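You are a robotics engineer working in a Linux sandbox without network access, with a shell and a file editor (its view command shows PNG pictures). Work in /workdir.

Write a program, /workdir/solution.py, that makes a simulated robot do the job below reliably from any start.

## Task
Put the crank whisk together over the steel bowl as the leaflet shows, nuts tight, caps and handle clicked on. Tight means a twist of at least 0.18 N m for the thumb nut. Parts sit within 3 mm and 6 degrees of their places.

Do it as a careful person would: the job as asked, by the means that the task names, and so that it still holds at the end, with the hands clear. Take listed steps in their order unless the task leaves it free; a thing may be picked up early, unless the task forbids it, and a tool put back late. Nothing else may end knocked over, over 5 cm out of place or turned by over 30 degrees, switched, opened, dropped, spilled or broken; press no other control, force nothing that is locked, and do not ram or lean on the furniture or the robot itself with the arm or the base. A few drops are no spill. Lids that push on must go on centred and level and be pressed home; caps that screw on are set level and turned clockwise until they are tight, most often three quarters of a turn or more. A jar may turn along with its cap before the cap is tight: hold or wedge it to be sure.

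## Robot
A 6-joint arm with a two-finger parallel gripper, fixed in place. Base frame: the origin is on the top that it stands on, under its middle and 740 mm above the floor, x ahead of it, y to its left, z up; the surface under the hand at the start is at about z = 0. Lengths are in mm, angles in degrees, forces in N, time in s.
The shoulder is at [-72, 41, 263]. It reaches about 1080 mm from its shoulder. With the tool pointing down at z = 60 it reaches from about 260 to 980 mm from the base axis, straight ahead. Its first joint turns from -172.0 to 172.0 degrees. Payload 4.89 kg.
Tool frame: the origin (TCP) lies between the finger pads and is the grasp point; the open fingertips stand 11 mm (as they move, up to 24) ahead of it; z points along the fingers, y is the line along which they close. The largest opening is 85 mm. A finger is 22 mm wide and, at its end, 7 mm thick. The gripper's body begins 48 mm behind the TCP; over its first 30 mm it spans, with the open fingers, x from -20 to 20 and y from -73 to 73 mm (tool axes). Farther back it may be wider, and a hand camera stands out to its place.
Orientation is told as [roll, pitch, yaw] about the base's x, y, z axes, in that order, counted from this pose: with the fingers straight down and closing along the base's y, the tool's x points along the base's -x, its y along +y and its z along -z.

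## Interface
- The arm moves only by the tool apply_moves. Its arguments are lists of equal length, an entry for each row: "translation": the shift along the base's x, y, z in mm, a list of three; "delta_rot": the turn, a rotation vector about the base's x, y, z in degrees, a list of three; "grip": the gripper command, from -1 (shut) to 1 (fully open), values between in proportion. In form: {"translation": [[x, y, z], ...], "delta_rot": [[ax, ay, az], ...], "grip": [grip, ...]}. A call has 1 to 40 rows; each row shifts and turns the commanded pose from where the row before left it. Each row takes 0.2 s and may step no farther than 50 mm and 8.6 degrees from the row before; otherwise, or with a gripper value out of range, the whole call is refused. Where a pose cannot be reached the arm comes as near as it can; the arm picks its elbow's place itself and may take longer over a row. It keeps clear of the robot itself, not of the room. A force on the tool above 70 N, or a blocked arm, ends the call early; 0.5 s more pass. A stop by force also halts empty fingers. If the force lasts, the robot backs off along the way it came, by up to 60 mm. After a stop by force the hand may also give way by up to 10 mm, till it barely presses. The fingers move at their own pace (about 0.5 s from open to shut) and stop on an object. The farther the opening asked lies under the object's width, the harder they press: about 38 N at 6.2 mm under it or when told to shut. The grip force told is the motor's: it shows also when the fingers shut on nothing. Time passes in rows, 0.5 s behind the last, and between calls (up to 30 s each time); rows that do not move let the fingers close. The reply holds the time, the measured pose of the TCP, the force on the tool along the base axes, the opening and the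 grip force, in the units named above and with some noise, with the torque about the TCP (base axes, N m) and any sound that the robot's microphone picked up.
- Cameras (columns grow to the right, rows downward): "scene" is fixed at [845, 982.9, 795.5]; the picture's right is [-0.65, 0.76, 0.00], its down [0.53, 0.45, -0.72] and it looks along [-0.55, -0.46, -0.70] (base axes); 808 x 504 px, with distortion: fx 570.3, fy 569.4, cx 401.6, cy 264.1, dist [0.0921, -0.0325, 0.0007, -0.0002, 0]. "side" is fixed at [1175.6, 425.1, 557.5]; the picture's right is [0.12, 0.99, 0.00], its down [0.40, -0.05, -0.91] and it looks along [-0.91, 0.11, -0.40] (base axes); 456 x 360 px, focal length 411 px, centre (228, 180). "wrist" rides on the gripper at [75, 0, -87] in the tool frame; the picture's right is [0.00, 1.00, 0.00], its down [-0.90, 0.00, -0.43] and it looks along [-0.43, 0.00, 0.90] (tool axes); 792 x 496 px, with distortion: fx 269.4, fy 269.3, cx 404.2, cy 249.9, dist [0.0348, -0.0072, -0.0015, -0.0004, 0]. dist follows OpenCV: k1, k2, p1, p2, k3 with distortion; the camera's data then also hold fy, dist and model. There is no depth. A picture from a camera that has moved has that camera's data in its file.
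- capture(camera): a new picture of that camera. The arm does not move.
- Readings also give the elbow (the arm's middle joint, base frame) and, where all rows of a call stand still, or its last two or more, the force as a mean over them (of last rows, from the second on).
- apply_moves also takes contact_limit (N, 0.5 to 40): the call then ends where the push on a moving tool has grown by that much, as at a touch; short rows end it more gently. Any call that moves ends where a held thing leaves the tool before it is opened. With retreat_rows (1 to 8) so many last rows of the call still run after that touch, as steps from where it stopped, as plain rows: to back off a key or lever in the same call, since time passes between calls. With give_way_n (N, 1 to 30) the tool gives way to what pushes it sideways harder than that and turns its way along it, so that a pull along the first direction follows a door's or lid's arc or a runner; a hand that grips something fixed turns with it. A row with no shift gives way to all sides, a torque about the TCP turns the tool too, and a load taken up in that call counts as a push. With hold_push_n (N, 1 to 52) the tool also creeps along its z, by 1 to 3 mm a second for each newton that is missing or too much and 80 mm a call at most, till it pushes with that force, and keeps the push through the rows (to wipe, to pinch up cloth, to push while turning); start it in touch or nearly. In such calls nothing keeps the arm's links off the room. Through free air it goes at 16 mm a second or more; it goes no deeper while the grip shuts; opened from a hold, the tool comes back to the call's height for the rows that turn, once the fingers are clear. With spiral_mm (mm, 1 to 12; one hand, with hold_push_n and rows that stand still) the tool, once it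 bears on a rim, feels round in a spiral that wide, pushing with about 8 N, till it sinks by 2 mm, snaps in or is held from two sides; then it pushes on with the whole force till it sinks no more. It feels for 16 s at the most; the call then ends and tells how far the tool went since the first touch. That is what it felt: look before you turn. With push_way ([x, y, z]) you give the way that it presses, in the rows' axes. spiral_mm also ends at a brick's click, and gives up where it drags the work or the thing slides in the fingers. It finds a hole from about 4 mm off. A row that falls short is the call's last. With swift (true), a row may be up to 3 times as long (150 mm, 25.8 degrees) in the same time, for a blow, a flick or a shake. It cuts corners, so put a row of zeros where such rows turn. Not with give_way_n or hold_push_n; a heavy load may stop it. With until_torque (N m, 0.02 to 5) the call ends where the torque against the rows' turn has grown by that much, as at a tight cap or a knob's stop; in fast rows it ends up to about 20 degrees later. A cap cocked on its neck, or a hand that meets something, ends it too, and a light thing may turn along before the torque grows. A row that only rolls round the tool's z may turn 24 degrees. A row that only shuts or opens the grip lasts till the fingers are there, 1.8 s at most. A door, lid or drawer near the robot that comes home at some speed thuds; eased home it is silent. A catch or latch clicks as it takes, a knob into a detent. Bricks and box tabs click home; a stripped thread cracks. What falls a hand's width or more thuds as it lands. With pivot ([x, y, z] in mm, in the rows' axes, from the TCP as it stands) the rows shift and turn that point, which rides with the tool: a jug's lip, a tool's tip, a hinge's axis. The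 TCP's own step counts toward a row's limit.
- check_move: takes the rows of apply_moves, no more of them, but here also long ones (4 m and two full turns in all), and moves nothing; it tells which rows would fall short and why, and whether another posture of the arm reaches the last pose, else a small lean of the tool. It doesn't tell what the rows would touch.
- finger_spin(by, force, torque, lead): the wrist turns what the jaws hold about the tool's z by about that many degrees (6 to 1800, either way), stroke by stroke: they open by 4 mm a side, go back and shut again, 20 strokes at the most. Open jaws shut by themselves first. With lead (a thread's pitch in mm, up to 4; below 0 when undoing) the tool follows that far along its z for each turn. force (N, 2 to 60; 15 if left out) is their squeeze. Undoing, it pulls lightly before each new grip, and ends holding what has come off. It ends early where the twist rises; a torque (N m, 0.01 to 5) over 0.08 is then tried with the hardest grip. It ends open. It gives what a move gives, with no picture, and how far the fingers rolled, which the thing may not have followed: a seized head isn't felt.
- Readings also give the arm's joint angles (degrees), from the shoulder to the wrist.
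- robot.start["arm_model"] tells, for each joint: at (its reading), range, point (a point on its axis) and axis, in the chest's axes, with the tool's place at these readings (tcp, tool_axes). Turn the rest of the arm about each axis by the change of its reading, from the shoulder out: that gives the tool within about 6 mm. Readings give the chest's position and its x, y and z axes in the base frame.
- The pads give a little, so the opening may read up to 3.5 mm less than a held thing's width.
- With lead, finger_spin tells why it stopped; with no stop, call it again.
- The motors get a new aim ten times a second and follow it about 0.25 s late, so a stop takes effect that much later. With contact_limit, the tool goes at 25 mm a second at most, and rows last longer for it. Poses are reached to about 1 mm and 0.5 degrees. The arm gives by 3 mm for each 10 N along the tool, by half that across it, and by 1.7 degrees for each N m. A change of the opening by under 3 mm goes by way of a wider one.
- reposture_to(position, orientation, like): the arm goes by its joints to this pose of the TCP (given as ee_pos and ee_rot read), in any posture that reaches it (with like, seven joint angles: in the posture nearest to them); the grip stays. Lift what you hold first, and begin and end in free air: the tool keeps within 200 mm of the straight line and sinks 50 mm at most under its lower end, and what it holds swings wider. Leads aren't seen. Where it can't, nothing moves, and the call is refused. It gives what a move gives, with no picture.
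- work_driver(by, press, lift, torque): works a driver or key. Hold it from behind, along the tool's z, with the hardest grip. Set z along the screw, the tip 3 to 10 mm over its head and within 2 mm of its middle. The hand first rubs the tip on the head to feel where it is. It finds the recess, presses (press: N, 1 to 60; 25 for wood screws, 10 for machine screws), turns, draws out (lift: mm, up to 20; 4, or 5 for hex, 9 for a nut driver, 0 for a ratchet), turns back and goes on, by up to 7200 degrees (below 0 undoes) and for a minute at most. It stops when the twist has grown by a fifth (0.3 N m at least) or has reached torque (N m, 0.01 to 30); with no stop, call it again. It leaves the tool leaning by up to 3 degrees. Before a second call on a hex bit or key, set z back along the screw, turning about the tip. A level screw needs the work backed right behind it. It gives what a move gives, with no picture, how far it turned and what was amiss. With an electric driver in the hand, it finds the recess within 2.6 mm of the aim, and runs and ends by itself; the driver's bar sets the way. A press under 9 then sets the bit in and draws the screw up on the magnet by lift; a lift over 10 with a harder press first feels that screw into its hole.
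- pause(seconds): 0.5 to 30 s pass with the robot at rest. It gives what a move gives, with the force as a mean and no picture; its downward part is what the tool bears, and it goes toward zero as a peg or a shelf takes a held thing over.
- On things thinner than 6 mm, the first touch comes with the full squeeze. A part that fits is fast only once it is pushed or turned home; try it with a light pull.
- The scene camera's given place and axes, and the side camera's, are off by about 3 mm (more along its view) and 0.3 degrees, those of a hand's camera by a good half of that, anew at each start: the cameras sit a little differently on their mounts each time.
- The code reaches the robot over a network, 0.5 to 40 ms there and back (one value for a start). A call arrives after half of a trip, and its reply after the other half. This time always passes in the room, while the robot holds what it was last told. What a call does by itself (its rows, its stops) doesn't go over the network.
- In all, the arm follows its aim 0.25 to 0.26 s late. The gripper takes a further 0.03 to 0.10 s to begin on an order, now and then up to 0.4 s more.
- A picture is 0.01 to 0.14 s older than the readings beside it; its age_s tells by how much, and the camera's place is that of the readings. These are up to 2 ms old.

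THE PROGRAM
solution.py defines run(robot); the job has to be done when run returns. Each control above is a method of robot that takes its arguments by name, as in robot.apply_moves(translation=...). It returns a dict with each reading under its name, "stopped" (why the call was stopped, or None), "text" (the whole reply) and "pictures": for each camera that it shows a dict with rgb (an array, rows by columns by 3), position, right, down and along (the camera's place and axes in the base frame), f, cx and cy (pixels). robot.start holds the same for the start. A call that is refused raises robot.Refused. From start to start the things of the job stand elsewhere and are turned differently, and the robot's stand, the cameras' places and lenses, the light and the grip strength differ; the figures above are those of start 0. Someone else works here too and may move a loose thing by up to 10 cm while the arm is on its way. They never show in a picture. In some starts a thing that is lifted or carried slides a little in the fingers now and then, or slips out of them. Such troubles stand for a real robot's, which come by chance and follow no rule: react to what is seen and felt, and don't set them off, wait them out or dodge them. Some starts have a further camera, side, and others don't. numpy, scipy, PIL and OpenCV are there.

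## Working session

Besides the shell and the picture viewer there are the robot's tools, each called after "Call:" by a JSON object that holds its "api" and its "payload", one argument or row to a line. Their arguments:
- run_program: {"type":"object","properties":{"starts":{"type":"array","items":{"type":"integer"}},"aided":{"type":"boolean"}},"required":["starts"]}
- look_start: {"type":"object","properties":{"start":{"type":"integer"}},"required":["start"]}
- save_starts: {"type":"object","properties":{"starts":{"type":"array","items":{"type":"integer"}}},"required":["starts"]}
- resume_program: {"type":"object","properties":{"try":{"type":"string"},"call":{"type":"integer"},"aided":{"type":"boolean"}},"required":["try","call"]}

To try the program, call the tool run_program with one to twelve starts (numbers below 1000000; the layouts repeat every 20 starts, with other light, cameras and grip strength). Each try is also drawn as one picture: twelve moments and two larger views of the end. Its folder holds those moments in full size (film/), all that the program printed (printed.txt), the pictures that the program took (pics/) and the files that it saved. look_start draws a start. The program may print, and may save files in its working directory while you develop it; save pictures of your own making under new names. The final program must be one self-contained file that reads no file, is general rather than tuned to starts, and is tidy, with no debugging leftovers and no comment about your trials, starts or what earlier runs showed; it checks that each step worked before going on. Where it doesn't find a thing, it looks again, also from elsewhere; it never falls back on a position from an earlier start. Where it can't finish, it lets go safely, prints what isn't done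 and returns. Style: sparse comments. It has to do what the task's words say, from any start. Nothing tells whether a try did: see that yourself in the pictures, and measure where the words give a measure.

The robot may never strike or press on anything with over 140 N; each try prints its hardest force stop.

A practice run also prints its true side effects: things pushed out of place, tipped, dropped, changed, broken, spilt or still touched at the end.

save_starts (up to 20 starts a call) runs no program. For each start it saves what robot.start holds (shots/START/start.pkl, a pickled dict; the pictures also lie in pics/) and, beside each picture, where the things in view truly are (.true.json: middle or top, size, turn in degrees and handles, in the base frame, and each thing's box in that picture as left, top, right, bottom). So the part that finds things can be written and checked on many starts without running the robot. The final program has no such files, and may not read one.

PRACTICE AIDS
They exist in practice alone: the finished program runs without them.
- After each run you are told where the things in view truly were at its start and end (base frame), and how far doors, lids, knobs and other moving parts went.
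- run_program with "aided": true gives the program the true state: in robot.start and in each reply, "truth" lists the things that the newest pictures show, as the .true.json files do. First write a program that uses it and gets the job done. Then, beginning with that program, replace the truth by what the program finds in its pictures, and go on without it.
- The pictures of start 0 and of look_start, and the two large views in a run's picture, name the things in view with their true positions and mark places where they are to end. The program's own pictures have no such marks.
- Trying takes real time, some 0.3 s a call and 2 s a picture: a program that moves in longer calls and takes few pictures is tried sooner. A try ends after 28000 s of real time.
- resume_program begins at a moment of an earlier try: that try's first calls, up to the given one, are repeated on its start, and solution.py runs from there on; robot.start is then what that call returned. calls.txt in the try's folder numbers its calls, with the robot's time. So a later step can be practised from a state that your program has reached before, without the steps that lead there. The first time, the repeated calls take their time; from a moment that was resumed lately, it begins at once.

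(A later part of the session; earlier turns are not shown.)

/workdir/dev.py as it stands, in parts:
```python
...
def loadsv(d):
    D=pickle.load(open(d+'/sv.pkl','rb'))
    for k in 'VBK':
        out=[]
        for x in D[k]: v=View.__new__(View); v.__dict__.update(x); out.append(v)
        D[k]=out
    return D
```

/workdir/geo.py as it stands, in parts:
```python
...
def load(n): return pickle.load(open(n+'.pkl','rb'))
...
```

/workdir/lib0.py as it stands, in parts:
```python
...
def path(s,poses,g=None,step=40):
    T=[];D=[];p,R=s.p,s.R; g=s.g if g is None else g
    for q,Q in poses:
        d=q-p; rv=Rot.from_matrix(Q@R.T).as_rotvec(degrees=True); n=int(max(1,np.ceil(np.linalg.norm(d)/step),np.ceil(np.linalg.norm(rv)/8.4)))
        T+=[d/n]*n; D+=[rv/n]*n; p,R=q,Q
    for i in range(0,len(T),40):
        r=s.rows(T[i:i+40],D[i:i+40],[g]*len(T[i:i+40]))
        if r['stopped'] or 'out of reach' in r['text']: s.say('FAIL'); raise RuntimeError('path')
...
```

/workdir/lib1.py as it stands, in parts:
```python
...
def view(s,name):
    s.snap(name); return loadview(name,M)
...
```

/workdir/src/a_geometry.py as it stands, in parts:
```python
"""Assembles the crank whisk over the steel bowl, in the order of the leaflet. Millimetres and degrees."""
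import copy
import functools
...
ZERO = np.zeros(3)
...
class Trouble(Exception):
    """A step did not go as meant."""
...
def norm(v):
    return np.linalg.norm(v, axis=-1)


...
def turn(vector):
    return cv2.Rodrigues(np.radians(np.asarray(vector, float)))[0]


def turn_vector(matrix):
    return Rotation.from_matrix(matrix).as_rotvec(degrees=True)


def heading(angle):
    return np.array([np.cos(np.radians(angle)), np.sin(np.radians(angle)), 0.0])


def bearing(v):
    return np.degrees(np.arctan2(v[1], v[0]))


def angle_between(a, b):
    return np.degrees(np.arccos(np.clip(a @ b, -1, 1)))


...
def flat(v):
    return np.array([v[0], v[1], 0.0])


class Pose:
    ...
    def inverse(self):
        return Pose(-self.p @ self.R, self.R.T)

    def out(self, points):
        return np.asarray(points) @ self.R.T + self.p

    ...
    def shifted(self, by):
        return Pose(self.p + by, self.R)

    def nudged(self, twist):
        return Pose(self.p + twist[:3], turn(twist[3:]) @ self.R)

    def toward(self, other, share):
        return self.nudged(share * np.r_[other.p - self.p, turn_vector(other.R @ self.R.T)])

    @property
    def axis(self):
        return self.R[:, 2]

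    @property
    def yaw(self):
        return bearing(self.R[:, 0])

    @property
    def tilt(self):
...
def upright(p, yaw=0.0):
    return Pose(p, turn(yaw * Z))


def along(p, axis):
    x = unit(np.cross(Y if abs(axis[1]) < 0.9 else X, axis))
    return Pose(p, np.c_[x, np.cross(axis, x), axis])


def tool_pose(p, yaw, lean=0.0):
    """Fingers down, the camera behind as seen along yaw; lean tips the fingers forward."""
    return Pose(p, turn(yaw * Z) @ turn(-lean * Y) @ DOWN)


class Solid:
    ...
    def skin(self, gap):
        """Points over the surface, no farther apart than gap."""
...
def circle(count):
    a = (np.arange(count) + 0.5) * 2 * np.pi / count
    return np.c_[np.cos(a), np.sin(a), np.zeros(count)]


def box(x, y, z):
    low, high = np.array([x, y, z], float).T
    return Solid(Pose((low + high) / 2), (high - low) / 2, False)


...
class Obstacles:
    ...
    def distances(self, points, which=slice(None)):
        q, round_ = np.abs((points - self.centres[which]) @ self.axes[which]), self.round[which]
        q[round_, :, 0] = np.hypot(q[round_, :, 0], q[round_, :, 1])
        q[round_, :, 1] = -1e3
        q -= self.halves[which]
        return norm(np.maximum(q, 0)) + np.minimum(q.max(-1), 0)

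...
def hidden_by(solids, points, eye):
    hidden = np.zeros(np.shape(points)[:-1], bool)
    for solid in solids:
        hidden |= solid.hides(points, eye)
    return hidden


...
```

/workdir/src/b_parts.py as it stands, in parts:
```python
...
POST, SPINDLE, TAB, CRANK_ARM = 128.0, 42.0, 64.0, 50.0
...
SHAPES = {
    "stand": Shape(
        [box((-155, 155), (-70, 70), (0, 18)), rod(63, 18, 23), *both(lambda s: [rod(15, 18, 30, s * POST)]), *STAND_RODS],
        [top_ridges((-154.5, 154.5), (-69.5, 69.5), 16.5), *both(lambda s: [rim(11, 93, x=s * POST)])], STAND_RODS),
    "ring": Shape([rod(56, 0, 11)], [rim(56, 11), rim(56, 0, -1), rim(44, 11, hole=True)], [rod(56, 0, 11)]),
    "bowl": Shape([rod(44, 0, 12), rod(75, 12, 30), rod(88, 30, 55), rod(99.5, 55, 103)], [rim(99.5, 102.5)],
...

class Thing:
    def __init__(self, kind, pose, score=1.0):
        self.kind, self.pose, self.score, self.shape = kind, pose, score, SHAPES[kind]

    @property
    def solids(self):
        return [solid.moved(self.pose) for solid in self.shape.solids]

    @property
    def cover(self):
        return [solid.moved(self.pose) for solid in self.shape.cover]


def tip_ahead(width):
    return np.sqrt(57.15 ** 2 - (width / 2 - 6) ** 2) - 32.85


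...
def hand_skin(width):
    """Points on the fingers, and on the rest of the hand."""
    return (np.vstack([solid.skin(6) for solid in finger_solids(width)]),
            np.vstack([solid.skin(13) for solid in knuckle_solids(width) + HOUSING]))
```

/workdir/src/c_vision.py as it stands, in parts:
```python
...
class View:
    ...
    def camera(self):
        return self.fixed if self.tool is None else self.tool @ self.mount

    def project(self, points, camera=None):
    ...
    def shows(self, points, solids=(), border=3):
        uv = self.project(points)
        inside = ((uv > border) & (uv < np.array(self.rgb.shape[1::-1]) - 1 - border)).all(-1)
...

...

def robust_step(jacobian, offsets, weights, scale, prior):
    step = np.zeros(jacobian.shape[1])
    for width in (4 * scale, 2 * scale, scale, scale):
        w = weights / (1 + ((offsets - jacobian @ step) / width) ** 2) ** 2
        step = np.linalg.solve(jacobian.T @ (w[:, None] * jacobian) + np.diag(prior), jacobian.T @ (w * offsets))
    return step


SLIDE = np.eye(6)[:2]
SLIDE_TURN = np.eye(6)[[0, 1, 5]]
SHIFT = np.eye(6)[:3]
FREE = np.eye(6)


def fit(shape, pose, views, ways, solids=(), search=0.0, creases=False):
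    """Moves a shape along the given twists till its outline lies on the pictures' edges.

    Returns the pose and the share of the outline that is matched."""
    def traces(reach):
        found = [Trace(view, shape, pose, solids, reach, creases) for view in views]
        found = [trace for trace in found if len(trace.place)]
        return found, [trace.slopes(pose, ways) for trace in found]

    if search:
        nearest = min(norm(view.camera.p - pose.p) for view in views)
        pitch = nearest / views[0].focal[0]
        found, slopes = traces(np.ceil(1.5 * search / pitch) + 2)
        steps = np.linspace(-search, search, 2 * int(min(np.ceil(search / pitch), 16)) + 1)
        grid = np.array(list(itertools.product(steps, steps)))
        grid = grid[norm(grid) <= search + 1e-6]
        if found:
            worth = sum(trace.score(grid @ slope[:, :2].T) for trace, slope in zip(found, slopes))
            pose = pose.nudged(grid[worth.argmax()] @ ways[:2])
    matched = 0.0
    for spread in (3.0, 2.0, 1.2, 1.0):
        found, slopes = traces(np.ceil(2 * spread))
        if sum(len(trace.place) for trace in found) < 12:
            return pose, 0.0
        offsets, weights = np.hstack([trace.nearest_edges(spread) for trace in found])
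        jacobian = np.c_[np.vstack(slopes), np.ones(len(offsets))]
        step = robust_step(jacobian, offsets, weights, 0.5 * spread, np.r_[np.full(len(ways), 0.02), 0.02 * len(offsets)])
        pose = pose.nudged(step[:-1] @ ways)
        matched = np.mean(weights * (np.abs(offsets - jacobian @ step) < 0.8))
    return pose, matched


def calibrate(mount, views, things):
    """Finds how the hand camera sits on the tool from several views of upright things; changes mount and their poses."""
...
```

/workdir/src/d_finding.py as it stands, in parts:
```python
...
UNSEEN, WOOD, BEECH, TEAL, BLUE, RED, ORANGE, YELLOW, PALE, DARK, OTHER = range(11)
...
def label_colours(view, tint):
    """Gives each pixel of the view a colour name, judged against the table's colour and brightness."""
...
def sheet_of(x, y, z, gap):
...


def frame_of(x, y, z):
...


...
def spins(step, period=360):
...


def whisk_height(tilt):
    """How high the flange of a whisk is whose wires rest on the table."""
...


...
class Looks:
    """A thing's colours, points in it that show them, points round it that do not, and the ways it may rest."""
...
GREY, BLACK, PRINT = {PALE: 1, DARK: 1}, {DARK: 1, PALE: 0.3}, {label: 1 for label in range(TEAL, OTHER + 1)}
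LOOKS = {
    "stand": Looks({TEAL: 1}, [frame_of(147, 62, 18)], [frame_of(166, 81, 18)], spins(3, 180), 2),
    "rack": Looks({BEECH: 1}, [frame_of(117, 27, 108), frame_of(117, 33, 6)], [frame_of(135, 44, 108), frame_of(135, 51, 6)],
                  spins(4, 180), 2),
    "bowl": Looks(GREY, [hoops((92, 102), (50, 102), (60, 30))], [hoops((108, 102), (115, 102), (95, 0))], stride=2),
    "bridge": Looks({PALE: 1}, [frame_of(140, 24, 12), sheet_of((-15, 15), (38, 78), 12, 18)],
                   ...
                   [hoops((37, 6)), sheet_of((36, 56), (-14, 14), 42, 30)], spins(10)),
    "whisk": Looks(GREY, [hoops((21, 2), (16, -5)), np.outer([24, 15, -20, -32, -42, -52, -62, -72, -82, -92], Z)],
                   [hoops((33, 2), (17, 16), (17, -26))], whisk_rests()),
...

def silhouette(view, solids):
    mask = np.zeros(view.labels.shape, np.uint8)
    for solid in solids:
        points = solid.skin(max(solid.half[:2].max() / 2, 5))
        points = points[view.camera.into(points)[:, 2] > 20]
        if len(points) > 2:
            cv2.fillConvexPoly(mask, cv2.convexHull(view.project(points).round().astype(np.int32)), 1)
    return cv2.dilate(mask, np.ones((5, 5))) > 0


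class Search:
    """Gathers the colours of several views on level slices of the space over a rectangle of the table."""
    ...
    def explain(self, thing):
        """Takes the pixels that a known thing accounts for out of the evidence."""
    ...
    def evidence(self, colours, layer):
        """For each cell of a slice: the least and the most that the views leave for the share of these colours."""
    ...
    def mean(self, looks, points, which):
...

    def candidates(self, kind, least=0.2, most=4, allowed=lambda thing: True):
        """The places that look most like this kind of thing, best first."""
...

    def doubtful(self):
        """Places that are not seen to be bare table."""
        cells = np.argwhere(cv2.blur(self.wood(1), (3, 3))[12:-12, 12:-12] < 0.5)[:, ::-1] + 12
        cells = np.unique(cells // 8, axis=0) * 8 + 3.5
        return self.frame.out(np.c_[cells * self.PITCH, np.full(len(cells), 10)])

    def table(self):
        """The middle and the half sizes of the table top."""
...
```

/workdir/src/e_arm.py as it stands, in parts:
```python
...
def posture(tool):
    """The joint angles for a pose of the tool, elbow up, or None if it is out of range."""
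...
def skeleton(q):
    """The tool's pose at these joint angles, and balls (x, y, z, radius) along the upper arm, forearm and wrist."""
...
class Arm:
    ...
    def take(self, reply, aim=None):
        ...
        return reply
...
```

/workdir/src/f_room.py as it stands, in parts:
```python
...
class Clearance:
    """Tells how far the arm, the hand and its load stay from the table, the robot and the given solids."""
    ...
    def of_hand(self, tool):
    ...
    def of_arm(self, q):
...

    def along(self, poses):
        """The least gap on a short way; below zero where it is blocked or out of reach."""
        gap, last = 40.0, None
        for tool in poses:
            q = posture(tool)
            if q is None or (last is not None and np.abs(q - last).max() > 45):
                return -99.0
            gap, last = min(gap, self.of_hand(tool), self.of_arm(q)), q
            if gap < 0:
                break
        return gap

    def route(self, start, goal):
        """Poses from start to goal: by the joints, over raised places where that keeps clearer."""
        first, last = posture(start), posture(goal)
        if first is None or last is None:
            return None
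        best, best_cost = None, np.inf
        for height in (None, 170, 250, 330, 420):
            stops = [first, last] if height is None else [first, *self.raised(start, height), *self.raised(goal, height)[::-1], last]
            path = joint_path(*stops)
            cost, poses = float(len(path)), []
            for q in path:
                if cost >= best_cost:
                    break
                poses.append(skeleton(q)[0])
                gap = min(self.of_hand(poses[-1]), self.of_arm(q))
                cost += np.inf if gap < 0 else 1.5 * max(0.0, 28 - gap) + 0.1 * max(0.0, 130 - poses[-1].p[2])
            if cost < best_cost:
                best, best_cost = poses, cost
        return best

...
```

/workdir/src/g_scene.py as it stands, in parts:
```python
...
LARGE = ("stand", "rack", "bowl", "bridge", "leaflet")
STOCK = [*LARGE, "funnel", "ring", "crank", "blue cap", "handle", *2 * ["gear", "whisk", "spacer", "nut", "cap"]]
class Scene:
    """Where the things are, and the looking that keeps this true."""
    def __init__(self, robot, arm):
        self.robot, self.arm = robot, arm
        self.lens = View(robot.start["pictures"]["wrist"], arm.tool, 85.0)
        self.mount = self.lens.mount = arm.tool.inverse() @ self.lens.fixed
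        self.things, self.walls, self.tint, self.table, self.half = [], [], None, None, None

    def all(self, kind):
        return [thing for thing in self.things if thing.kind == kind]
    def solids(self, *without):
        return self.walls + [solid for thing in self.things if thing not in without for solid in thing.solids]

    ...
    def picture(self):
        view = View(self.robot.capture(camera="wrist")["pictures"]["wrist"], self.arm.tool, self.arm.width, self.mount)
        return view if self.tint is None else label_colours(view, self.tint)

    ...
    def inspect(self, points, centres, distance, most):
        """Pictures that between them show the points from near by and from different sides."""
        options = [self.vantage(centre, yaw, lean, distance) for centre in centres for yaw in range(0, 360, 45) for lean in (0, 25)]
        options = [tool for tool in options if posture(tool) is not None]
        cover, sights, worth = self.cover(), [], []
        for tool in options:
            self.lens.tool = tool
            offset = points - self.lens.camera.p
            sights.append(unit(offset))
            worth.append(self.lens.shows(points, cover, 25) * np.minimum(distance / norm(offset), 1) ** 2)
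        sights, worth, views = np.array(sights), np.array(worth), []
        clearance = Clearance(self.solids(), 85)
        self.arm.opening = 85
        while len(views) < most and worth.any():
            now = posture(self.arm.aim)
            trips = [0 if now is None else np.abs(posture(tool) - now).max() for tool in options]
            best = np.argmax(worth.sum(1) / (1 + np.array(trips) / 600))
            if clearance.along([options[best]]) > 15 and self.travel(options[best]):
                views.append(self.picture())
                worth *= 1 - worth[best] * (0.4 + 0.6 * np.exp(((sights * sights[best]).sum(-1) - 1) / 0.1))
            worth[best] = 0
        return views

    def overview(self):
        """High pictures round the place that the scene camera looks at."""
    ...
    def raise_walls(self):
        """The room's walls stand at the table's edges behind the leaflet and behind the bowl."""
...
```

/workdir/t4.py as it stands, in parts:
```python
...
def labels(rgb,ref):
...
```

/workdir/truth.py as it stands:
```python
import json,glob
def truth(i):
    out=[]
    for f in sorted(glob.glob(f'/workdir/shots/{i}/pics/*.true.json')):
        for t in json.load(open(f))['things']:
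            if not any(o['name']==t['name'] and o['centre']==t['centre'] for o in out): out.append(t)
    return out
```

```bash
cd /workdir; python - <<'E'
p='/workdir/src/b_parts.py'; s=open(p).read()
a=s.index('class Thing:'); b=s.index('    @property\n    def solids')
s=s[:a]+'''class Thing:
    """A thing on the table, or on its host once it is built in."""

    def __init__(self, kind, pose, score=1.0):
        self.kind, self.shape, self.score = kind, SHAPES[kind], score
        self.host, self.seat = None, pose

    @property
    def pose(self):
        return self.seat if self.host is None else self.host.pose @ self.seat

    @pose.setter
    def pose(self, pose):
        self.seat = pose if self.host is None else self.host.pose.inverse() @ pose

'''+s[b:]
open(p,'w').write(s)

p='/workdir/src/c_vision.py'; s=open(p).read()
s=s.replace('''def robust_step(jacobian, offsets, weights, scale, prior):
    step = np.zeros(jacobian.shape[1])''','''def robust_step(jacobian, offsets, weights, scale, prior, gone=0.0):
    step = np.zeros(jacobian.shape[1])''')
s=s.replace("jacobian.T @ (w * offsets))","jacobian.T @ (w * offsets) - prior * gone)")
s=s.replace('''def fit(shape, pose, views, ways, solids=(), search=0.0, creases=False):
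    """Moves a shape along the given twists till its outline lies on the pictures' edges.
''','''def fit(shape, pose, views, ways, solids=(), search=0.0, creases=False, doubt=10.0):
    """Moves a shape along the given twists, by about doubt at most, till its outline lies on the pictures' edges.
''')
s=s.replace("    matched = 0.0\n    for spread in (3.0","    matched, gone = 0.0, np.zeros(len(ways))\n    for spread in (3.0")
s=s.replace('''        step = robust_step(jacobian, offsets, weights, 0.5 * spread, np.r_[np.full(len(ways), 0.02), 0.02 * len(offsets)])
        pose = pose.nudged(step[:-1] @ ways)
''','''        prior = len(offsets) * np.r_[0.006 / np.square(doubt) * np.ones(len(ways)), 0.02]
        step = robust_step(jacobian, offsets, weights, 0.5 * spread, prior, np.r_[gone, 0])
        pose, gone = pose.nudged(step[:-1] @ ways), gone + step[:-1]
''')
s=s.replace('''FREE = np.eye(6)
''','''FREE = np.eye(6)


def slides(*directions):
    return np.c_[np.array(directions), np.zeros((len(directions), 3))]


def swings(*axes):
    return np.roll(slides(*axes), 3, axis=1)
''')
open(p,'w').write(s)

p='/workdir/src/d_finding.py'; s=open(p).read()
s=s.replace('"whisk": Looks(GREY,','"whisk": Looks({PALE: 1, DARK: 0.6},')
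s=s.replace('''def silhouette(view, solids):''','''def likeness(thing, views, solids):
    """The share of a thing's inner points that show its colours, or None if it is out of sight."""
    looks = LOOKS[thing.kind]
    points = thing.pose.out(looks.inner)
    pixels = [view.project(points[view.shows(points, solids)]).round().astype(int) for view in views]
    shown = np.concatenate([view.labels[uv[:, 1], uv[:, 0]] for view, uv in zip(views, pixels)])
    shown = shown[shown != UNSEEN]
    return np.mean(np.array(looks.colours)[shown] > 0) if len(shown) >= 0.4 * len(points) else None


def silhouette(view, solids):''')
s=s.replace('''    def doubtful(self):''','''    def cluttered(self):
        """Whether something is there that no known thing accounts for."""
        share = self.evidence(tuple(float(label > WOOD) for label in range(OTHER + 1)), 1)[0]
        return cv2.erode(share, np.ones((4, 4))).max() > 0.75

    def doubtful(self):''')
open(p,'w').write(s)

p='/workdir/src/f_room.py'; s=open(p).read()
a=s.index('    def along(self'); b=s.index('    def route(')
s=s[:a]+'''    def strain(self, poses):
        """How tight a short way is; infinite where it is blocked or out of reach."""
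        total, last = 0.0, None
        for tool in poses:
            q = posture(tool)
            if q is None or (last is not None and np.abs(q - last).max() > 45):
                return np.inf
            gap, last = min(self.of_hand(tool), self.of_arm(q)), q
            if gap < 0:
                return np.inf
            total += 12 / (gap + 1.5) + 4 / (np.abs(q[:, None] - JOINT_RANGE).min() + 3)
        return total / len(poses)

'''+s[b:]
s=s.replace('''                cost += np.inf if gap < 0 else 1.5 * max(0.0, 28 - gap) + 0.1 * max(0.0, 130 - poses[-1].p[2])''','''                lowest = poses[-1].out(self.fingers if self.load is None else self.load)[:, 2].min()
                cost += np.inf if gap < 0 else 1.5 * max(0.0, 28 - gap) + 0.05 * max(0.0, 165 - lowest)''')
s=s.replace("for height in (None, 170, 250, 330, 420):","for height in (None, 200, 270, 340, 420):")
open(p,'w').write(s)

p='/workdir/src/g_scene.py'; s=open(p).read()
s=s.replace("if clearance.along([options[best]]) > 15 and","if clearance.strain([options[best]]) < 1.2 and")
s=s.replace('''        self.things, self.walls, self.tint, self.table, self.half = [], [], None, None, None
''','''        self.things, self.walls, self.tint, self.table, self.half = [], [], None, None, None
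        self.held = None
''')
s=s.replace('''        return self.walls + [solid for thing in self.things if thing not in without for solid in thing.solids]''','''        return self.walls + [solid for thing in self.things if thing not in (self.held, *without) for solid in thing.solids]''')
s=s.replace('''        return view if self.tint is None else label_colours(view, self.tint)''','''        keep(view)  #D
        return view if self.tint is None else label_colours(view, self.tint)''')
s+='''
    def survey(self):
        views = self.overview()
        self.identify(Search(views, self.table, self.half), LARGE)
        if self.missing(LARGE):
            views += self.inspect_all(views, [])
            self.identify(Search(views, self.table, self.half, self.things), LARGE)
        if self.missing(("stand", "bowl", "bridge")):
            raise Trouble(f"not found: {', '.join(self.missing(LARGE))}")
        self.raise_walls()
        views += self.inspect_all(views, self.things)
        stand, bridge = self.all("stand")[0], self.all("bridge")[0]
        close = self.inspect(bridge.pose.out(frame_of(60, 29, 12)), [bridge.pose.out(12 * Z)], 205, 4)
        if self.refine(bridge, close, 10) < 0.2:
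            close += self.refresh(bridge.pose.p)
        calibrate(self.mount, [view for view in views[::2] + close if view.tool], self.all("bridge") + [stand])
        log("mount", self.mount.p)  #D
        self.identify(Search(views + close, self.table, self.half, self.things))

    def inspect_all(self, views, known):
        """Closer pictures of every place that the given views do not show to be bare."""
        points = Search(views, self.table, self.half, known).doubtful()
        points = points[Obstacles([MOUNT_PLATE, *self.solids()]).distances(points).min(0) > 8]
        unknown = box((-1500, 1500), (-1500, 1500), (0, 150))
        self.walls.append(unknown)
        try:
            return self.inspect(points, np.unique(np.round(points / [130, 130, 10]), axis=0) * [130, 130, 10], 350, 8)
        finally:
            self.walls.remove(unknown)

    def missing(self, kinds=STOCK):
        return [kind for kind in dict.fromkeys(kinds) if len(self.all(kind)) < STOCK.count(kind)]

    def refine(self, thing, views, search=0.0, doubt=10.0):
        """Fits a thing that rests on the table to the nearest views; returns the share of its outline that is matched."""
        middle = thing.pose.out(LOOKS[thing.kind].inner)
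        cover = self.cover(thing)
        views = [view for view in views if view.shows(middle, cover).mean() > 0.3]
        views = sorted(views, key=lambda view: norm(view.camera.p - thing.pose.p) / view.focal[0] * (1 if view.tool else 3))[:5]
        if not views or not len(thing.shape.edges):
            return 0.0
        ways = SLIDE_TURN if len(LOOKS[thing.kind].rests) > 1 and thing.pose.tilt < 5 or thing.pose.tilt > 60 else SLIDE
        if thing.kind == "whisk":
            ways = np.r_[SHIFT, swings(*thing.pose.R.T[:2])] if len(views) > 2 else ways if thing.pose.tilt > 60 else SLIDE
        pose, matched = fit(thing.shape, thing.pose, views, ways, cover, search, doubt=doubt)
        if matched > 0.25:
            thing.pose = pose
        return matched

    def identify(self, search, kinds=STOCK):
        """Adds the missing things that the search shows, the plainest first."""
        for bar in (1.1, 0.75):
            for kind in self.missing(kinds):
                for thing in search.candidates(kind):
                    apart = Obstacles(self.cover()).gap(thing.pose.out(LOOKS[kind].inner.mean(0))[None]) > 1
                    if apart and self.missing([kind]):
                        matched = 0.5 if kind == "leaflet" else self.refine(thing, search.views, 6)
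                        log("  candidate", kind, thing.pose.p, thing.score, matched, truly(thing))  #D
                        if thing.score + matched > bar or kind in LARGE and thing.score > 0.3:
                            self.things.append(thing)
                            search.explain(thing)

    def forget_moved(self, views, middle, span):
        """Drops the loose things near a place that the views no longer show there."""
        near = [thing for thing in self.things if thing.host is None and thing.kind not in ("leaflet", "stand")
                and thing is not self.held and norm(flat(thing.pose.p - middle)) < span]
        shares = [likeness(thing, views, self.cover(thing)) for thing in near]
        gone = [thing for thing, share in zip(near, shares) if share is not None and share < 0.55]
        log("  gone", [(thing.kind, share) for thing, share in zip(near, shares) if share is not None and share < 0.7])  #D
        self.things = [thing for thing in self.things if thing not in gone]
        return gone

    def refresh(self, middle, span=170.0):
        """Looks anew at the things round a place."""
        middle = flat(middle) + 10 * Z
        views = self.inspect(middle + sheet_of((-span, span), (-span, span), 0, 40), middle + 70 * circle(4), 330, 3)
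        if views:
            self.forget_moved(views, middle, span)
            for thing in self.things:
                if thing.host is None and norm(flat(thing.pose.p - middle)) < span:
                    self.refine(thing, views, 6)
            self.identify(Search(views, Pose(flat(middle)), (span + 50, span + 50), self.things))
        return views

    def loose(self, kind):
        """The parts of this kind that are not built in yet; looks all over the table if none is known."""
        for attempt in range(3):
            found = [thing for thing in self.all(kind) if thing.host is None]
            if found:
                return found
            views = self.overview()
            self.forget_moved(views, self.table.p, np.inf)
            views += self.inspect_all(views, self.things)
            self.identify(Search(views, self.table, self.half, self.things))
        raise Trouble(f"the {kind} is not to be found")
'''
open(p,'w').write(s)
E
cat > src/h_plans.py <<'E'


# ---------------------------------------------------------------- choosing grasps

HOVER = 65.0
Grip = collections.namedtuple("Grip", "tool width opening cost")
Plan = collections.namedtuple("Plan", "thing grip spin back lift cost")


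def pinch(width, floor, lean, yaw=0.0, centre=ZERO, cost=0.0):
    """Grips with the pads' lowest corner at the height floor of the part: a wide one, and one for tight places."""
    tool, sine = tool_pose(ZERO, yaw, lean), np.sin(np.radians(lean))
    tips = centre + (floor + 11 * abs(sine)) * Z + 12 * sine * heading(yaw)
    tool = tool.shifted(tips - tip_ahead(width) * tool.axis)
    cost += abs(lean) / 12 + (lean > 0) * lean / 60
    return [Grip(tool, width, width + 18, cost), Grip(tool, width, width + 10, cost + 2)]


def rim_grip(lean, side):
    return Grip(Pose([98.5, 0, 103], turn(12 * Y) @ tool_pose(ZERO, 90 * side, lean).R), 2, 38, abs(lean) / 8)


LEANS = (0, 15, -15, 30, -30, 45, -45)
GRIPS = {
    "ring": [grip for lean in LEANS for yaw in (90, -90) for grip in pinch(12, 6, lean, yaw, 50 * X)],
    "bowl": [rim_grip(lean, side) for lean in LEANS[:5] for side in (-1, 1)],
    "spacer": [grip for lean in LEANS for grip in pinch(22, 19, lean)],
    "bridge": [Grip(tool_pose(27 * Z, yaw), 41.5, 62, 0) for yaw in (90, -90)],
    "nut": [grip for lean in LEANS for grip in pinch(28, 4.5, lean)],
    "whisk": [grip for lean in (*LEANS, 60, -60, 75, -75, 90, 110, 130)
              for grip in pinch(9, 5.5 + max(lean - 90, 0) * 0.45, lean, cost=-abs(lean) / 20)],
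    "gear": [grip for lean in LEANS for grip in pinch(27, 2.5, lean)],
    "cap": [grip for lean in LEANS for grip in pinch(16, 2.5, lean)],
    "funnel": [grip for lean in LEANS for grip in pinch(58, 48, lean)],
    "crank": [grip for lean in LEANS for yaw in (0, 180) for grip in pinch(21.5, 16, lean, yaw)]
    + [grip for lean in LEANS for yaw in (45, 135, 225, 315) for grip in pinch(55, 2.5, lean, yaw, cost=4)],
    "handle": [grip for lean in LEANS for grip in pinch(22.5, 14, lean)],
    "blue cap": [grip for lean in LEANS for grip in pinch(21, 2.5, lean)],
}
HOLLOW = ("ring", "bowl", "bridge")


def symmetries(kind):
    return [Pose()] if kind in ("bridge", "crank") else spins(15)


@functools.lru_cache(maxsize=None)
def skin_of(kind):
    return np.vstack([solid.skin(5 if solid.half.max() < 35 else 14) for solid in SHAPES[kind].solids])


@functools.lru_cache(maxsize=None)
def grips_of(kind):
    """The grips in which the hand keeps off the part itself, the best first."""
    own = Obstacles(SHAPES[kind].solids)

    def clear(grip):
        fingers, hand = (grip.tool.out(points) for points in hand_skin(round(grip.opening)))
        return kind in HOLLOW or min(own.gap(fingers), own.gap(hand)) > 0.5

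    return sorted(filter(clear, GRIPS[kind]), key=lambda grip: grip.cost)


def ways_out(tool):
    return [HOVER * Z] if tool.axis[2] < -0.99 else [-HOVER * tool.axis, HOVER * Z]


def easiest_way_in(clearance, tool):
    """The strain of the best straight way for the open hand to a pose, and where that way begins."""
    return min(((clearance.strain([tool.shifted(share * back) for share in (0, 0.1, 0.3, 0.6, 1)]), back) for back in ways_out(tool)),
               key=lambda way: way[0])


def lifts(thing, others):
    """Ways to take a thing out from among its neighbours without catching them, each a list of shifts."""
    points = thing.pose.out(skin_of(thing.kind))
    around = Obstacles([solid for other in others for solid in other.solids if Obstacles([solid]).gap(points) > -9])
    rise = (125 if thing.kind == "whisk" and thing.pose.p[2] > 105 else 70) * Z
    least = min(around.gap(points), 1.5) - 1.2
    aside = [[reach * heading(angle) + up * Z, reach * heading(angle) + rise]
             for reach, up in ((12, 10), (22, 3), (45, 3), (80, 3)) for angle in range(0, 360, 30)]
    found = []
    for shifts in [[rise], *aside]:
        steps = np.vstack([np.linspace(a, b, int(norm(b - a) / 4) + 2)[1:] for a, b in zip([ZERO, *shifts], shifts)])
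        if all(around.gap(points + step) > least for step in steps):
            found.append(shifts)
            if len(found) == 3 or len(shifts) == 1:
                break
    return found


def placings(scene, kind, hold, opening, seats, entry, turning=0.0):
    """The poses of the part at which it can be set down and let go, each with its strain, the easiest first."""
    clearance, found = Clearance(scene.solids(), opening), []
    for pose in (seat @ spin for seat in seats for spin in symmetries(kind)):
        tool = pose @ hold.inverse()
        if tool.axis[2] < 0.05 and posture(tool) is not None:
            strain = clearance.strain([tool.shifted(rise * Z) for rise in (0, 8, entry / 2 + 10, entry + 40)])
            if strain < np.inf and turning:
                strain = max(strain, clearance.strain([pose @ upright(ZERO, angle) @ hold.inverse() for angle in np.linspace(-turning, turning, 7)]))
            if strain < np.inf:
                found.append((strain + 0.3 * easiest_way_in(clearance, tool)[0] + abs(posture(tool)[5]) / 300, pose))
    return sorted([item for item in found if item[0] < np.inf], key=lambda item: item[0])


def choose(scene, thing, seats, entry, turning=0.0, most_lean=180.0, barred=(), without=()):
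    """The best way to take a thing so that it can be set on one of the seats, or None."""
    others = [other for other in scene.things if other not in (thing, *without)]
    solids, ways_up, best = scene.solids(thing, *without), lifts(thing, others), None
    for grip in grips_of(thing.kind):
        if not ways_up or best and grip.cost + 1 >= best.cost:
            break
        if angle_between(grip.tool.axis, -Z) > most_lean:
            continue
        opened, shut, takes = Clearance(solids, grip.opening), Clearance(solids, grip.width), []
        for spin in symmetries(thing.kind):
            tool = thing.pose @ spin @ grip.tool
            if tool.axis[2] > -0.15 or posture(tool) is None or any(alike(tool, other) for other in barred):
                continue
            strain, back = easiest_way_in(opened, tool)
            lift = next((shifts for shifts in ways_up if strain < np.inf
                         and shut.strain([tool.shifted(share * shift) for shift in shifts for share in (0.3, 0.6, 1)]) < np.inf), None)
            if lift is not None:
                blind = hidden_by(scene.cover(thing), thing.pose.out(LOOKS[thing.kind].inner), (tool.shifted(back) @ scene.mount).p).mean()
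                slant = 3 * abs(tool.R[2, 1]) * (thing.kind != "bowl")
                takes.append((strain + 3 * blind + slant + abs(posture(tool)[5]) / 300, spin, back, lift))
        if takes:
            strain, spin, back, lift = min(takes, key=lambda take: take[0])
            scene.held = thing
            places = placings(scene, thing.kind, grip.tool.inverse(), grip.width + 10, seats, entry, turning)
            scene.held = None
            if places and (not best or grip.cost + strain + 0.5 * places[0][0] < best.cost):
                best = Plan(thing, grip, spin, back, lift, grip.cost + strain + 0.5 * places[0][0])
    return best


def alike(a, b):
    return norm(a.p - b.p) < 25 and norm(turn_vector(a.R @ b.R.T)) < 20


def free_spots(scene, thing):
    """Poses on bare table, in easy reach, for setting a thing down."""
    points = scene.table.out(sheet_of(*[(90 - half, half - 90) for half in scene.half], 15, 35))
    room = Obstacles([MOUNT_PLATE, *scene.solids(thing)]).distances(points).min(0)
    radius = norm(flat(points - SHOULDER))
    worth = np.minimum(room, 130) - 0.5 * np.maximum(np.abs(radius - 580) - 130, 0) - 0.03 * norm(points - thing.pose.p)
    spots = []
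    for _ in range(3):
        best = flat(points[worth.argmax()])
        worth[norm(flat(points) - best) < 90] = -np.inf
        inward = bearing(SHOULDER - best)
        if thing.kind == "whisk":
            axes = [turn(85 * heading(inward + 90 + yaw)) @ Z for yaw in (0, 60, -60)]
            spots += [along(best + 30 * flat(axis) + whisk_height(85) * Z, axis) for axis in axes]
        else:
            spots += [upright(best, inward + yaw) for yaw in (range(0, 360, 45) if thing.kind in ("crank", "bridge") else [0])]
    return spots
E
sed -i 's/^import copy$/import collections/' src/a_geometry.py
cat > src/z_debug.py <<'E'


import pickle, time  #D
DEBUG = {"n": 0, "truth": [], "robot": None}  #D


def log(*items):  #D
    def text(x):  #D
        if isinstance(x, (float, np.floating)): return f"{x:.2f}"  #D
        if isinstance(x, np.ndarray): return "[" + " ".join(f"{v:.1f}" for v in x.ravel()) + "]"  #D
        if isinstance(x, (list, tuple)): return "(" + " ".join(map(text, x)) + ")"  #D
        return str(x)  #D
    print(*map(text, items), flush=True)  #D


def keep(view):  #D
    DEBUG["n"] += 1  #D
    pickle.dump(dict(tool=(view.tool.p, view.tool.R), width=view.width, mount=(view.mount.p, view.mount.R), focal=view.focal, centre=view.centre, dist=view.dist, jpg=cv2.imencode(".png", view.rgb)[1]), open(f"p{DEBUG['n']:03d}.pkl", "wb"))  #D


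def truly(thing):  #D
    return ""  #D
E
cat > t9.py <<'E'
from dev import *
from truth import truth
import time,types
def fake(d):
    D=loadsv(d); sc=Scene.__new__(Scene); sc.mount=D['mount']; sc.mount.p=np.array([73.98,.55,-87.57]); sc.things=[Thing(k,p) for k,p in D['things']]; sc.walls=[]; sc.held=None
    sc.table,sc.half=D['table'],D['half']; sc.raise_walls(); return sc,D
if __name__=='__main__':
    sc,D=fake('runs/020_start0'); t0=time.process_time()
    sc.identify(Search(D['V']+D['B']+D['K'],sc.table,sc.half,sc.things)); print(time.process_time()-t0)
    stand=sc.all('stand')[0]
    def step(kind,host,p,entry,yaws=(0,),**k):
        t0=time.process_time(); seats=[host.pose@upright(p,y) for y in yaws]
        loose=[t for t in sc.all(kind) if t.host is None]
        plans=[choose(sc,t,seats,entry,**k) for t in loose]
        for t,pl in zip(loose,plans):
            if pl is None: pl2=choose(sc,t,free_spots(sc,t),0); log(kind,'NO DIRECT; staging',pl2 and (pl2.cost,angle_between(pl2.grip.tool.axis,-Z)))
            else: log(kind,t.pose.p,'lean',angle_between(pl.grip.tool.axis,-Z),pl.grip.opening,pl.cost,pl.back,pl.lift)
        t=loose[0]; t.host=host; t.seat=upright(p); log('  cpu',time.process_time()-t0); return t
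    step('ring',stand,[0,0,18],5); step('bowl',stand,[0,0,18],12)
    for s in(-1,1): step('spacer',stand,[s*POST,0,93],65)
    b=step('bridge',stand,[0,0,133],25,(0,180))
    for s in(-1,1): step('nut',stand,[s*POST,0,145],13,turning=90,most_lean=1)
    W=[step('whisk',b,[s*42,0,12],99) for s in(-1,1)]
    for w in W: step('gear',w,[0,0,4],28,turning=35)
    for w in W: step('cap',w,[0,0,22],10)
    step('funnel',b,[0,64,-16],28); c=step('crank',b,[0,0,16],57); step('handle',c,[50,0,45],18); step('blue cap',b,[0,0,61],12)
E
python t9.py
```

```text
  candidate funnel [233.9 877.4 84.0] 0.63 0.53 
  candidate ring [-63.9 213.5 0.0] 0.90 0.87 
  candidate crank [110.6 899.8 0.0] 0.71 0.52 
  candidate blue cap [369.8 836.0 0.0] 0.90 0.76 
  candidate handle [452.3 679.9 0.0] 0.73 0.59 
  candidate gear [467.9 805.9 0.0] 0.92 0.65 
  candidate gear [224.6 968.6 0.0] 0.76 0.57 
  candidate whisk [297.0 594.9 25.7] 0.56 0.54 
  candidate whisk [280.4 928.6 95.3] 0.37 0.49 
  candidate whisk [198.0 611.6 24.6] 0.32 0.16 
  candidate whisk [416.1 396.5 24.0] 0.32 0.27 
  candidate spacer [372.9 610.9 0.0] 0.75 0.68 
  candidate spacer [229.3 705.7 0.0] 0.70 0.70 
  candidate nut [198.1 609.6 0.0] 0.82 0.61 
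  candidate nut [429.0 397.7 0.0] 0.71 0.74 
  candidate cap [271.9 628.5 0.0] 0.87 0.74 
  candidate cap [267.0 761.2 0.0] 0.86 0.74 
  candidate whisk [280.4 928.6 95.3] 0.37 0.49 
12.256219641
ring [-63.9 213.5 0.0] lean 0.00 30 2.75 [0.0 0.0 65.0] ([0.0 0.0 70.0])
  cpu 5.41
bowl [-241.8 371.3 0.0] lean 12.00 38 0.78 [0.0 0.0 65.0] ([0.0 0.0 70.0])
  cpu 1.26
spacer [372.9 610.9 0.0] lean 0.00 40 1.64 [0.0 0.0 65.0] ([0.0 0.0 70.0])
spacer [229.3 705.7 0.0] lean 0.00 40 1.72 [0.0 0.0 65.0] ([0.0 0.0 70.0])
  cpu 1.92
spacer [229.3 705.7 0.0] lean 0.00 40 1.70 [0.0 0.0 65.0] ([0.0 0.0 70.0])
  cpu 1.02
bridge [-61.0 631.2 0.0] lean 0.00 62 0.90 [0.0 0.0 65.0] ([0.0 0.0 70.0])
  cpu 0.12
nut [198.1 609.6 0.0] lean 0.00 46 1.77 [0.0 0.0 65.0] ([0.0 0.0 70.0])
nut [429.0 397.7 0.0] lean 0.00 46 1.66 [0.0 0.0 65.0] ([0.0 0.0 70.0])
  cpu 2.43
nut [429.0 397.7 0.0] lean 0.00 46 1.62 [0.0 0.0 65.0] ([0.0 0.0 70.0])
  cpu 1.28
whisk [297.0 594.9 25.7] lean 30.00 27 3.33 [0.0 0.0 65.0] ([0.0 0.0 70.0])Traceback (most recent call last):
  File "/workdir/t9.py", line 23, in <module>
    W=[step('whisk',b,[s*42,0,12],99) for s in(-1,1)]
       ~~~~^^^^^^^^^^^^^^^^^^^^^^^^^^
  File "/workdir/t9.py", line 16, in step
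    if pl is None: pl2=choose(sc,t,free_spots(sc,t),0); log(kind,'NO DIRECT; staging',pl2 and (pl2.cost,angle_between(pl2.grip.tool.axis,-Z)))
                                   ~~~~~~~~~~^^^^^^
  File "/workdir/src/h_plans.py", line 145, in free_spots
    radius = norm(flat(points - SHOULDER))
                  ~~~~^^^^^^^^^^^^^^^^^^^
  File "/workdir/src/a_geometry.py", line 55, in flat
    return np.array([v[0], v[1], 0.0])
           ~~~~~~~~^^^^^^^^^^^^^^^^^^^
ValueError: setting an array element with a sequence. The requested array has an inhomogeneous shape after 1 dimensions. The detected shape was (3,) + inhomogeneous part.
```

```bash
cd /workdir; python - <<'E'
p='/workdir/src/a_geometry.py'; s=open(p).read()
s=s.replace("    return np.array([v[0], v[1], 0.0])","    return v * (X + Y)")
open(p,'w').write(s)
E
python t9.py | tail -n +30
```

```text
  cpu 0.14
nut [198.1 609.6 0.0] lean 0.00 46 1.77 [0.0 0.0 65.0] ([0.0 0.0 70.0])
nut [429.0 397.7 0.0] lean 0.00 46 1.66 [0.0 0.0 65.0] ([0.0 0.0 70.0])
  cpu 2.78
nut [429.0 397.7 0.0] lean 0.00 46 1.62 [0.0 0.0 65.0] ([0.0 0.0 70.0])
  cpu 1.24
whisk [297.0 594.9 25.7] lean 30.00 27 3.33 [0.0 0.0 65.0] ([0.0 0.0 70.0])
whisk NO DIRECT; staging None
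  cpu 5.32
whisk NO DIRECT; staging None
  cpu 2.70
gear [467.9 805.9 0.0] lean 0.00 45 2.51 [0.0 0.0 65.0] ([0.0 0.0 70.0])
gear NO DIRECT; staging None
  cpu 4.28
gear NO DIRECT; staging None
  cpu 1.22
cap [271.9 628.5 0.0] lean 0.00 34 1.31 [0.0 0.0 65.0] ([0.0 0.0 70.0])
cap [267.0 761.2 0.0] lean 0.00 34 1.74 [0.0 0.0 65.0] ([0.0 0.0 70.0])
  cpu 1.70
cap [267.0 761.2 0.0] lean 0.00 34 1.74 [0.0 0.0 65.0] ([0.0 0.0 70.0])
  cpu 0.80
funnel [233.9 877.4 84.0] lean 0.00 76 1.23 [0.0 0.0 65.0] ([40.0 -69.3 3.0] [40.0 -69.3 70.0])
  cpu 1.50
crank [110.6 899.8 0.0] lean 30.00 39.50 6.37 [-26.6 -18.6 56.3] ([0.0 0.0 70.0])
  cpu 0.53
handle [452.3 679.9 0.0] lean 0.00 40.50 0.90 [0.0 0.0 65.0] ([0.0 0.0 70.0])
  cpu 1.02
blue cap [369.8 836.0 0.0] lean 0.00 39 1.44 [0.0 0.0 65.0] ([0.0 0.0 70.0])
  cpu 1.18
```

```bash
cd /workdir; cat >> t9.py <<'E'
E
cat > t10.py <<'E'
from t9 import *
import dev
sc,D=fake('runs/020_start0'); log0=dev.log; dev.log=lambda *a:None
sc.identify(Search(D['V']+D['B']+D['K'],sc.table,sc.half,sc.things)); pickle.dump([(t.kind,t.pose) for t in sc.things],open('/tmp/th0.pkl','wb'))
def why(sc,t,without=()):
    names=[('wall',w) for w in sc.walls]+[(o.kind,s) for o in sc.things if o is not t and o not in without for s in o.solids]
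    print('lifts',lifts(t,[o for o in sc.things if o is not t and o not in without]))
    for g in grips_of(t.kind):
        if g.opening<g.width+12 and t.kind not in HOLLOW:
            cl=Clearance([s for n,s in names],g.opening); row=[]
            for sp in symmetries(t.kind):
                tool=t.pose@sp@g.tool; q=posture(tool)
                if q is None or tool.axis[2]>-.15: continue
                row.append((round(cl.of_hand(tool)),round(cl.of_arm(q))))
            print(round(bearing(g.tool.axis[[2,0]]*[-1,1])),row)
why(sc,sc.all('whisk')[1]); why(sc,sc.all('gear')[1],sc.all('whisk'))
E
python t10.py
```

```text
lifts [[array([ 0.,  0., 70.])]]
0 []
-15 [(-14, 40), (-13, 40), (-9, 40), (-7, 40), (-14, 40), (-16, 40), (-15, 40), (-16, 40), (-15, 40), (-12, 40)]
15 [(-7, 40), (-6, 40), (-9, 40), (-14, 40), (-16, 40), (-15, 40), (-16, 40), (-15, 40), (-12, 40), (-14, 40), (-13, 40), (-9, 40)]
-30 [(-16, 40), (-13, 40), (-15, 37), (-13, 35), (-14, 40), (-15, 40), (-16, 40), (-15, 40), (-16, 40), (-14, 40), (-7, 40)]
30 [(-13, 35), (-13, 37), (-14, 40), (-15, 40), (-16, 40), (-15, 40), (-16, 40), (-14, 40), (-7, 40), (-16, 40), (-13, 40), (-15, 37)]
-45 [(-15, 9), (-15, -13), (-16, -16), (-16, 22), (-16, 31), (-16, 40), (-15, 40), (-14, 40), (-8, 40)]
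-60 [(-16, -39), (-16, 8), (-16, 24), (-15, 38), (-16, 40), (-14, 40), (-10, 40)]
45 [(-16, -16), (-16, -9), (-16, 22), (-16, 31), (-16, 40), (-15, 40), (-14, 40), (-8, 40), (-15, 9), (-15, -13)]
-75 [(-16, -39), (-16, -18), (-14, 12), (-13, 40), (-4, 40)]
60 [(-16, -58), (-16, -42), (-16, 8), (-16, 24), (-15, 38), (-16, 40), (-14, 40), (-10, 40), (-16, -39)]
75 [(-16, -39), (-16, -18), (-14, 12), (-13, 40), (-4, 40)]
lifts [[array([ 0.,  0., 70.])]]
0 []
-15 [(-16, -19)]
15 [(-15, -16), (-15, -19)]
-30 [(-8, 12), (-12, -7), (-14, -26), (-14, -41), (-15, -41), (-14, -38), (-12, -21)]
30 [(-12, -7), (-16, -26), (-16, -40), (-15, -41), (-16, -41), (-16, -38), (-14, -21), (-8, 12)]
-45 [(-8, -26), (-11, -44), (-12, -50), (-13, -57), (-15, -53), (-16, -33), (-12, -23)]
45 [(-11, -44), (-12, -50), (-14, -39), (-14, -57), (-14, -53), (-14, -33), (-12, -23), (-10, -26)]
```

```bash
cd /workdir; cat > t10.py <<'E'
from t9 import *
import dev
sc,D=fake('runs/020_start0'); sc.things=[Thing(k,p) for k,p in pickle.load(open('/tmp/th0.pkl','rb'))]
def why(sc,t,without=(),leans=(10,15,20,25,30,45)):
    names=[('wall',w) for w in sc.walls]+[(o.kind,s) for o in sc.things if o is not t and o not in without for s in o.solids]
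    O=Obstacles([s for n,s in names]); g0=GRIPS[t.kind][0]
    for lean in leans:
      for sg in (1,-1):
        g=pinch(g0.width,5.5 if t.kind=='whisk' else 2.5,sg*lean)[1]; row=[]
        for sp in symmetries(t.kind):
            tool=t.pose@sp@g.tool; q=posture(tool)
            if q is None or tool.axis[2]>-.15: continue
            f,h=(tool.out(x) for x in hand_skin(round(g.opening))); b=np.vstack(skeleton(q)[1:])
            d=[O.distances(f).min(1),O.distances(h).min(1),(O.distances(b[:,:3])-b[:,3]).min(1)]
            row.append(' '.join(f'{x.min():.0f}{names[x.argmin()][0][:2]}' for x in d))
        print(sg*lean,' | '.join(row))
why(sc,sc.all('whisk')[1],sc.all('funnel'),(15,30)); why(sc,sc.all('gear')[1],sc.all('whisk')+sc.all('funnel'))
E
python t10.py
```

```text
15 9ra 13ra 98ra | 4ra 10ra 100ra | 0ra 10ra 102ra | -0ra 10ra 105ra | -2ra 11ra 108ra | -1ra 13ra 111ra | 0ra 15ra 114ra | -1ra 17ra 117ra | -2ra 20ra 119ra | -1ra 12ra 99ra | 2ra 15ra 97ra | 6ra 15ra 97ra
-15 -1ra 12ra 99ra | 2ra 15ra 97ra | 6ra 15ra 97ra | 9ra 13ra 98ra | -0ra 10ra 105ra | -2ra 11ra 108ra | -1ra 13ra 111ra | 0ra 15ra 114ra | -1ra 17ra 117ra | -2ra 20ra 119ra
30 6ra 0ra 66ra | 3ra 5ra 68ra | -0ra 4ra 79ra | -1ra 5ra 88ra | -1ra 7ra 94ra | -1ra 9ra 101ra | 0ra 11ra 107ra | -0ra 14ra 112ra | 0ra 17ra 116ra | -0ra 7ra 82ra | 2ra 9ra 76ra | 4ra -0ra 71ra
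-30 -0ra 7ra 82ra | 2ra 9ra 76ra | 4ra 9ra 71ra | 6ra 8ra 66ra | -0ra 4ra 79ra | -1ra 5ra 88ra | -1ra 7ra 94ra | -1ra 9ra 101ra | 0ra 11ra 107ra | -0ra 14ra 112ra | 0ra 17ra 116ra
10 
-10 
15 15ra -4ra 19ra | 21ra -4ra 18ra
-15 21ra -3ra 18ra
20 5ra -5ra 24ra | 6ra -5ra 18ra | 13ra -4ra 14ra | 19ra -4ra 13ra | 25ra -3ra 13ra | 23ra -4ra 14ra
-20 5ra -5ra 24ra | 6ra -5ra 18ra | 19ra -4ra 13ra | 25ra -4ra 13ra | 23ra -3ra 14ra
25 5ra -4ra 20ra | 4ra -5ra 12ra | 12ra -5ra 9ra | 17ra -5ra 8ra | 24ra -5ra 8ra | 21ra -4ra 8ra
-25 5ra -4ra 20ra | 4ra -5ra 12ra | 17ra -5ra 8ra | 24ra -5ra 8ra | 21ra -4ra 8ra
30 5ra -5ra 15ra | 3ra -5ra 5ra | 10ra -5ra 2ra | 15ra -5ra 2ra | 23ra -5ra 2ra | 19ra -5ra 2ra | 14ra -4ra 5ra | 3ra -4ra 29ra
-30 3ra -4ra 29ra | 5ra -5ra 15ra | 3ra -5ra 5ra | 15ra -5ra 2ra | 23ra -5ra 2ra | 19ra -5ra 2ra | 14ra -5ra 5ra
45 5ra -5ra -36ra | -1ra -4ra -42ra | 6ra -5ra -26ra | 12ra -5ra -23ra | 20ra -5ra -23ra | 16ra -5ra -22ra | 10ra -4ra -15ra | 3ra -6cr -18ra
-45 3ra -4ra -18ra | 5ra -5ra -36ra | -1ra -4ra -42ra | 12ra -5ra -23ra | 20ra -5ra -23ra | 16ra -5ra -22ra | 10ra -5ra -15ra
```

```bash
cd /workdir
cat > survey1.py <<'E'
import sys; sys.path.insert(0,'/workdir')
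import dev
from dev import *
import time
def run(robot):
    L=[]; dev.log=lambda *a:L.append(a); dev.keep=lambda v:None
    arm=Arm(robot); sc=Scene(robot,arm); seen=[]; ident=sc.identify
    def spy(search,*a): seen[:]=search.views; ident(search,*a)
    sc.identify=spy
    try: sc.survey()
    finally:
        pickle.dump(dict(V=[v.__dict__ for v in seen],B=[],K=[],table=sc.table,half=sc.half,things=[(t.kind,t.pose) for t in sc.things],mount=sc.mount,log=L),open('sv.pkl','wb'))
    print(sc.missing(),round(time.process_time()))
E
```

```text
(no output)
```

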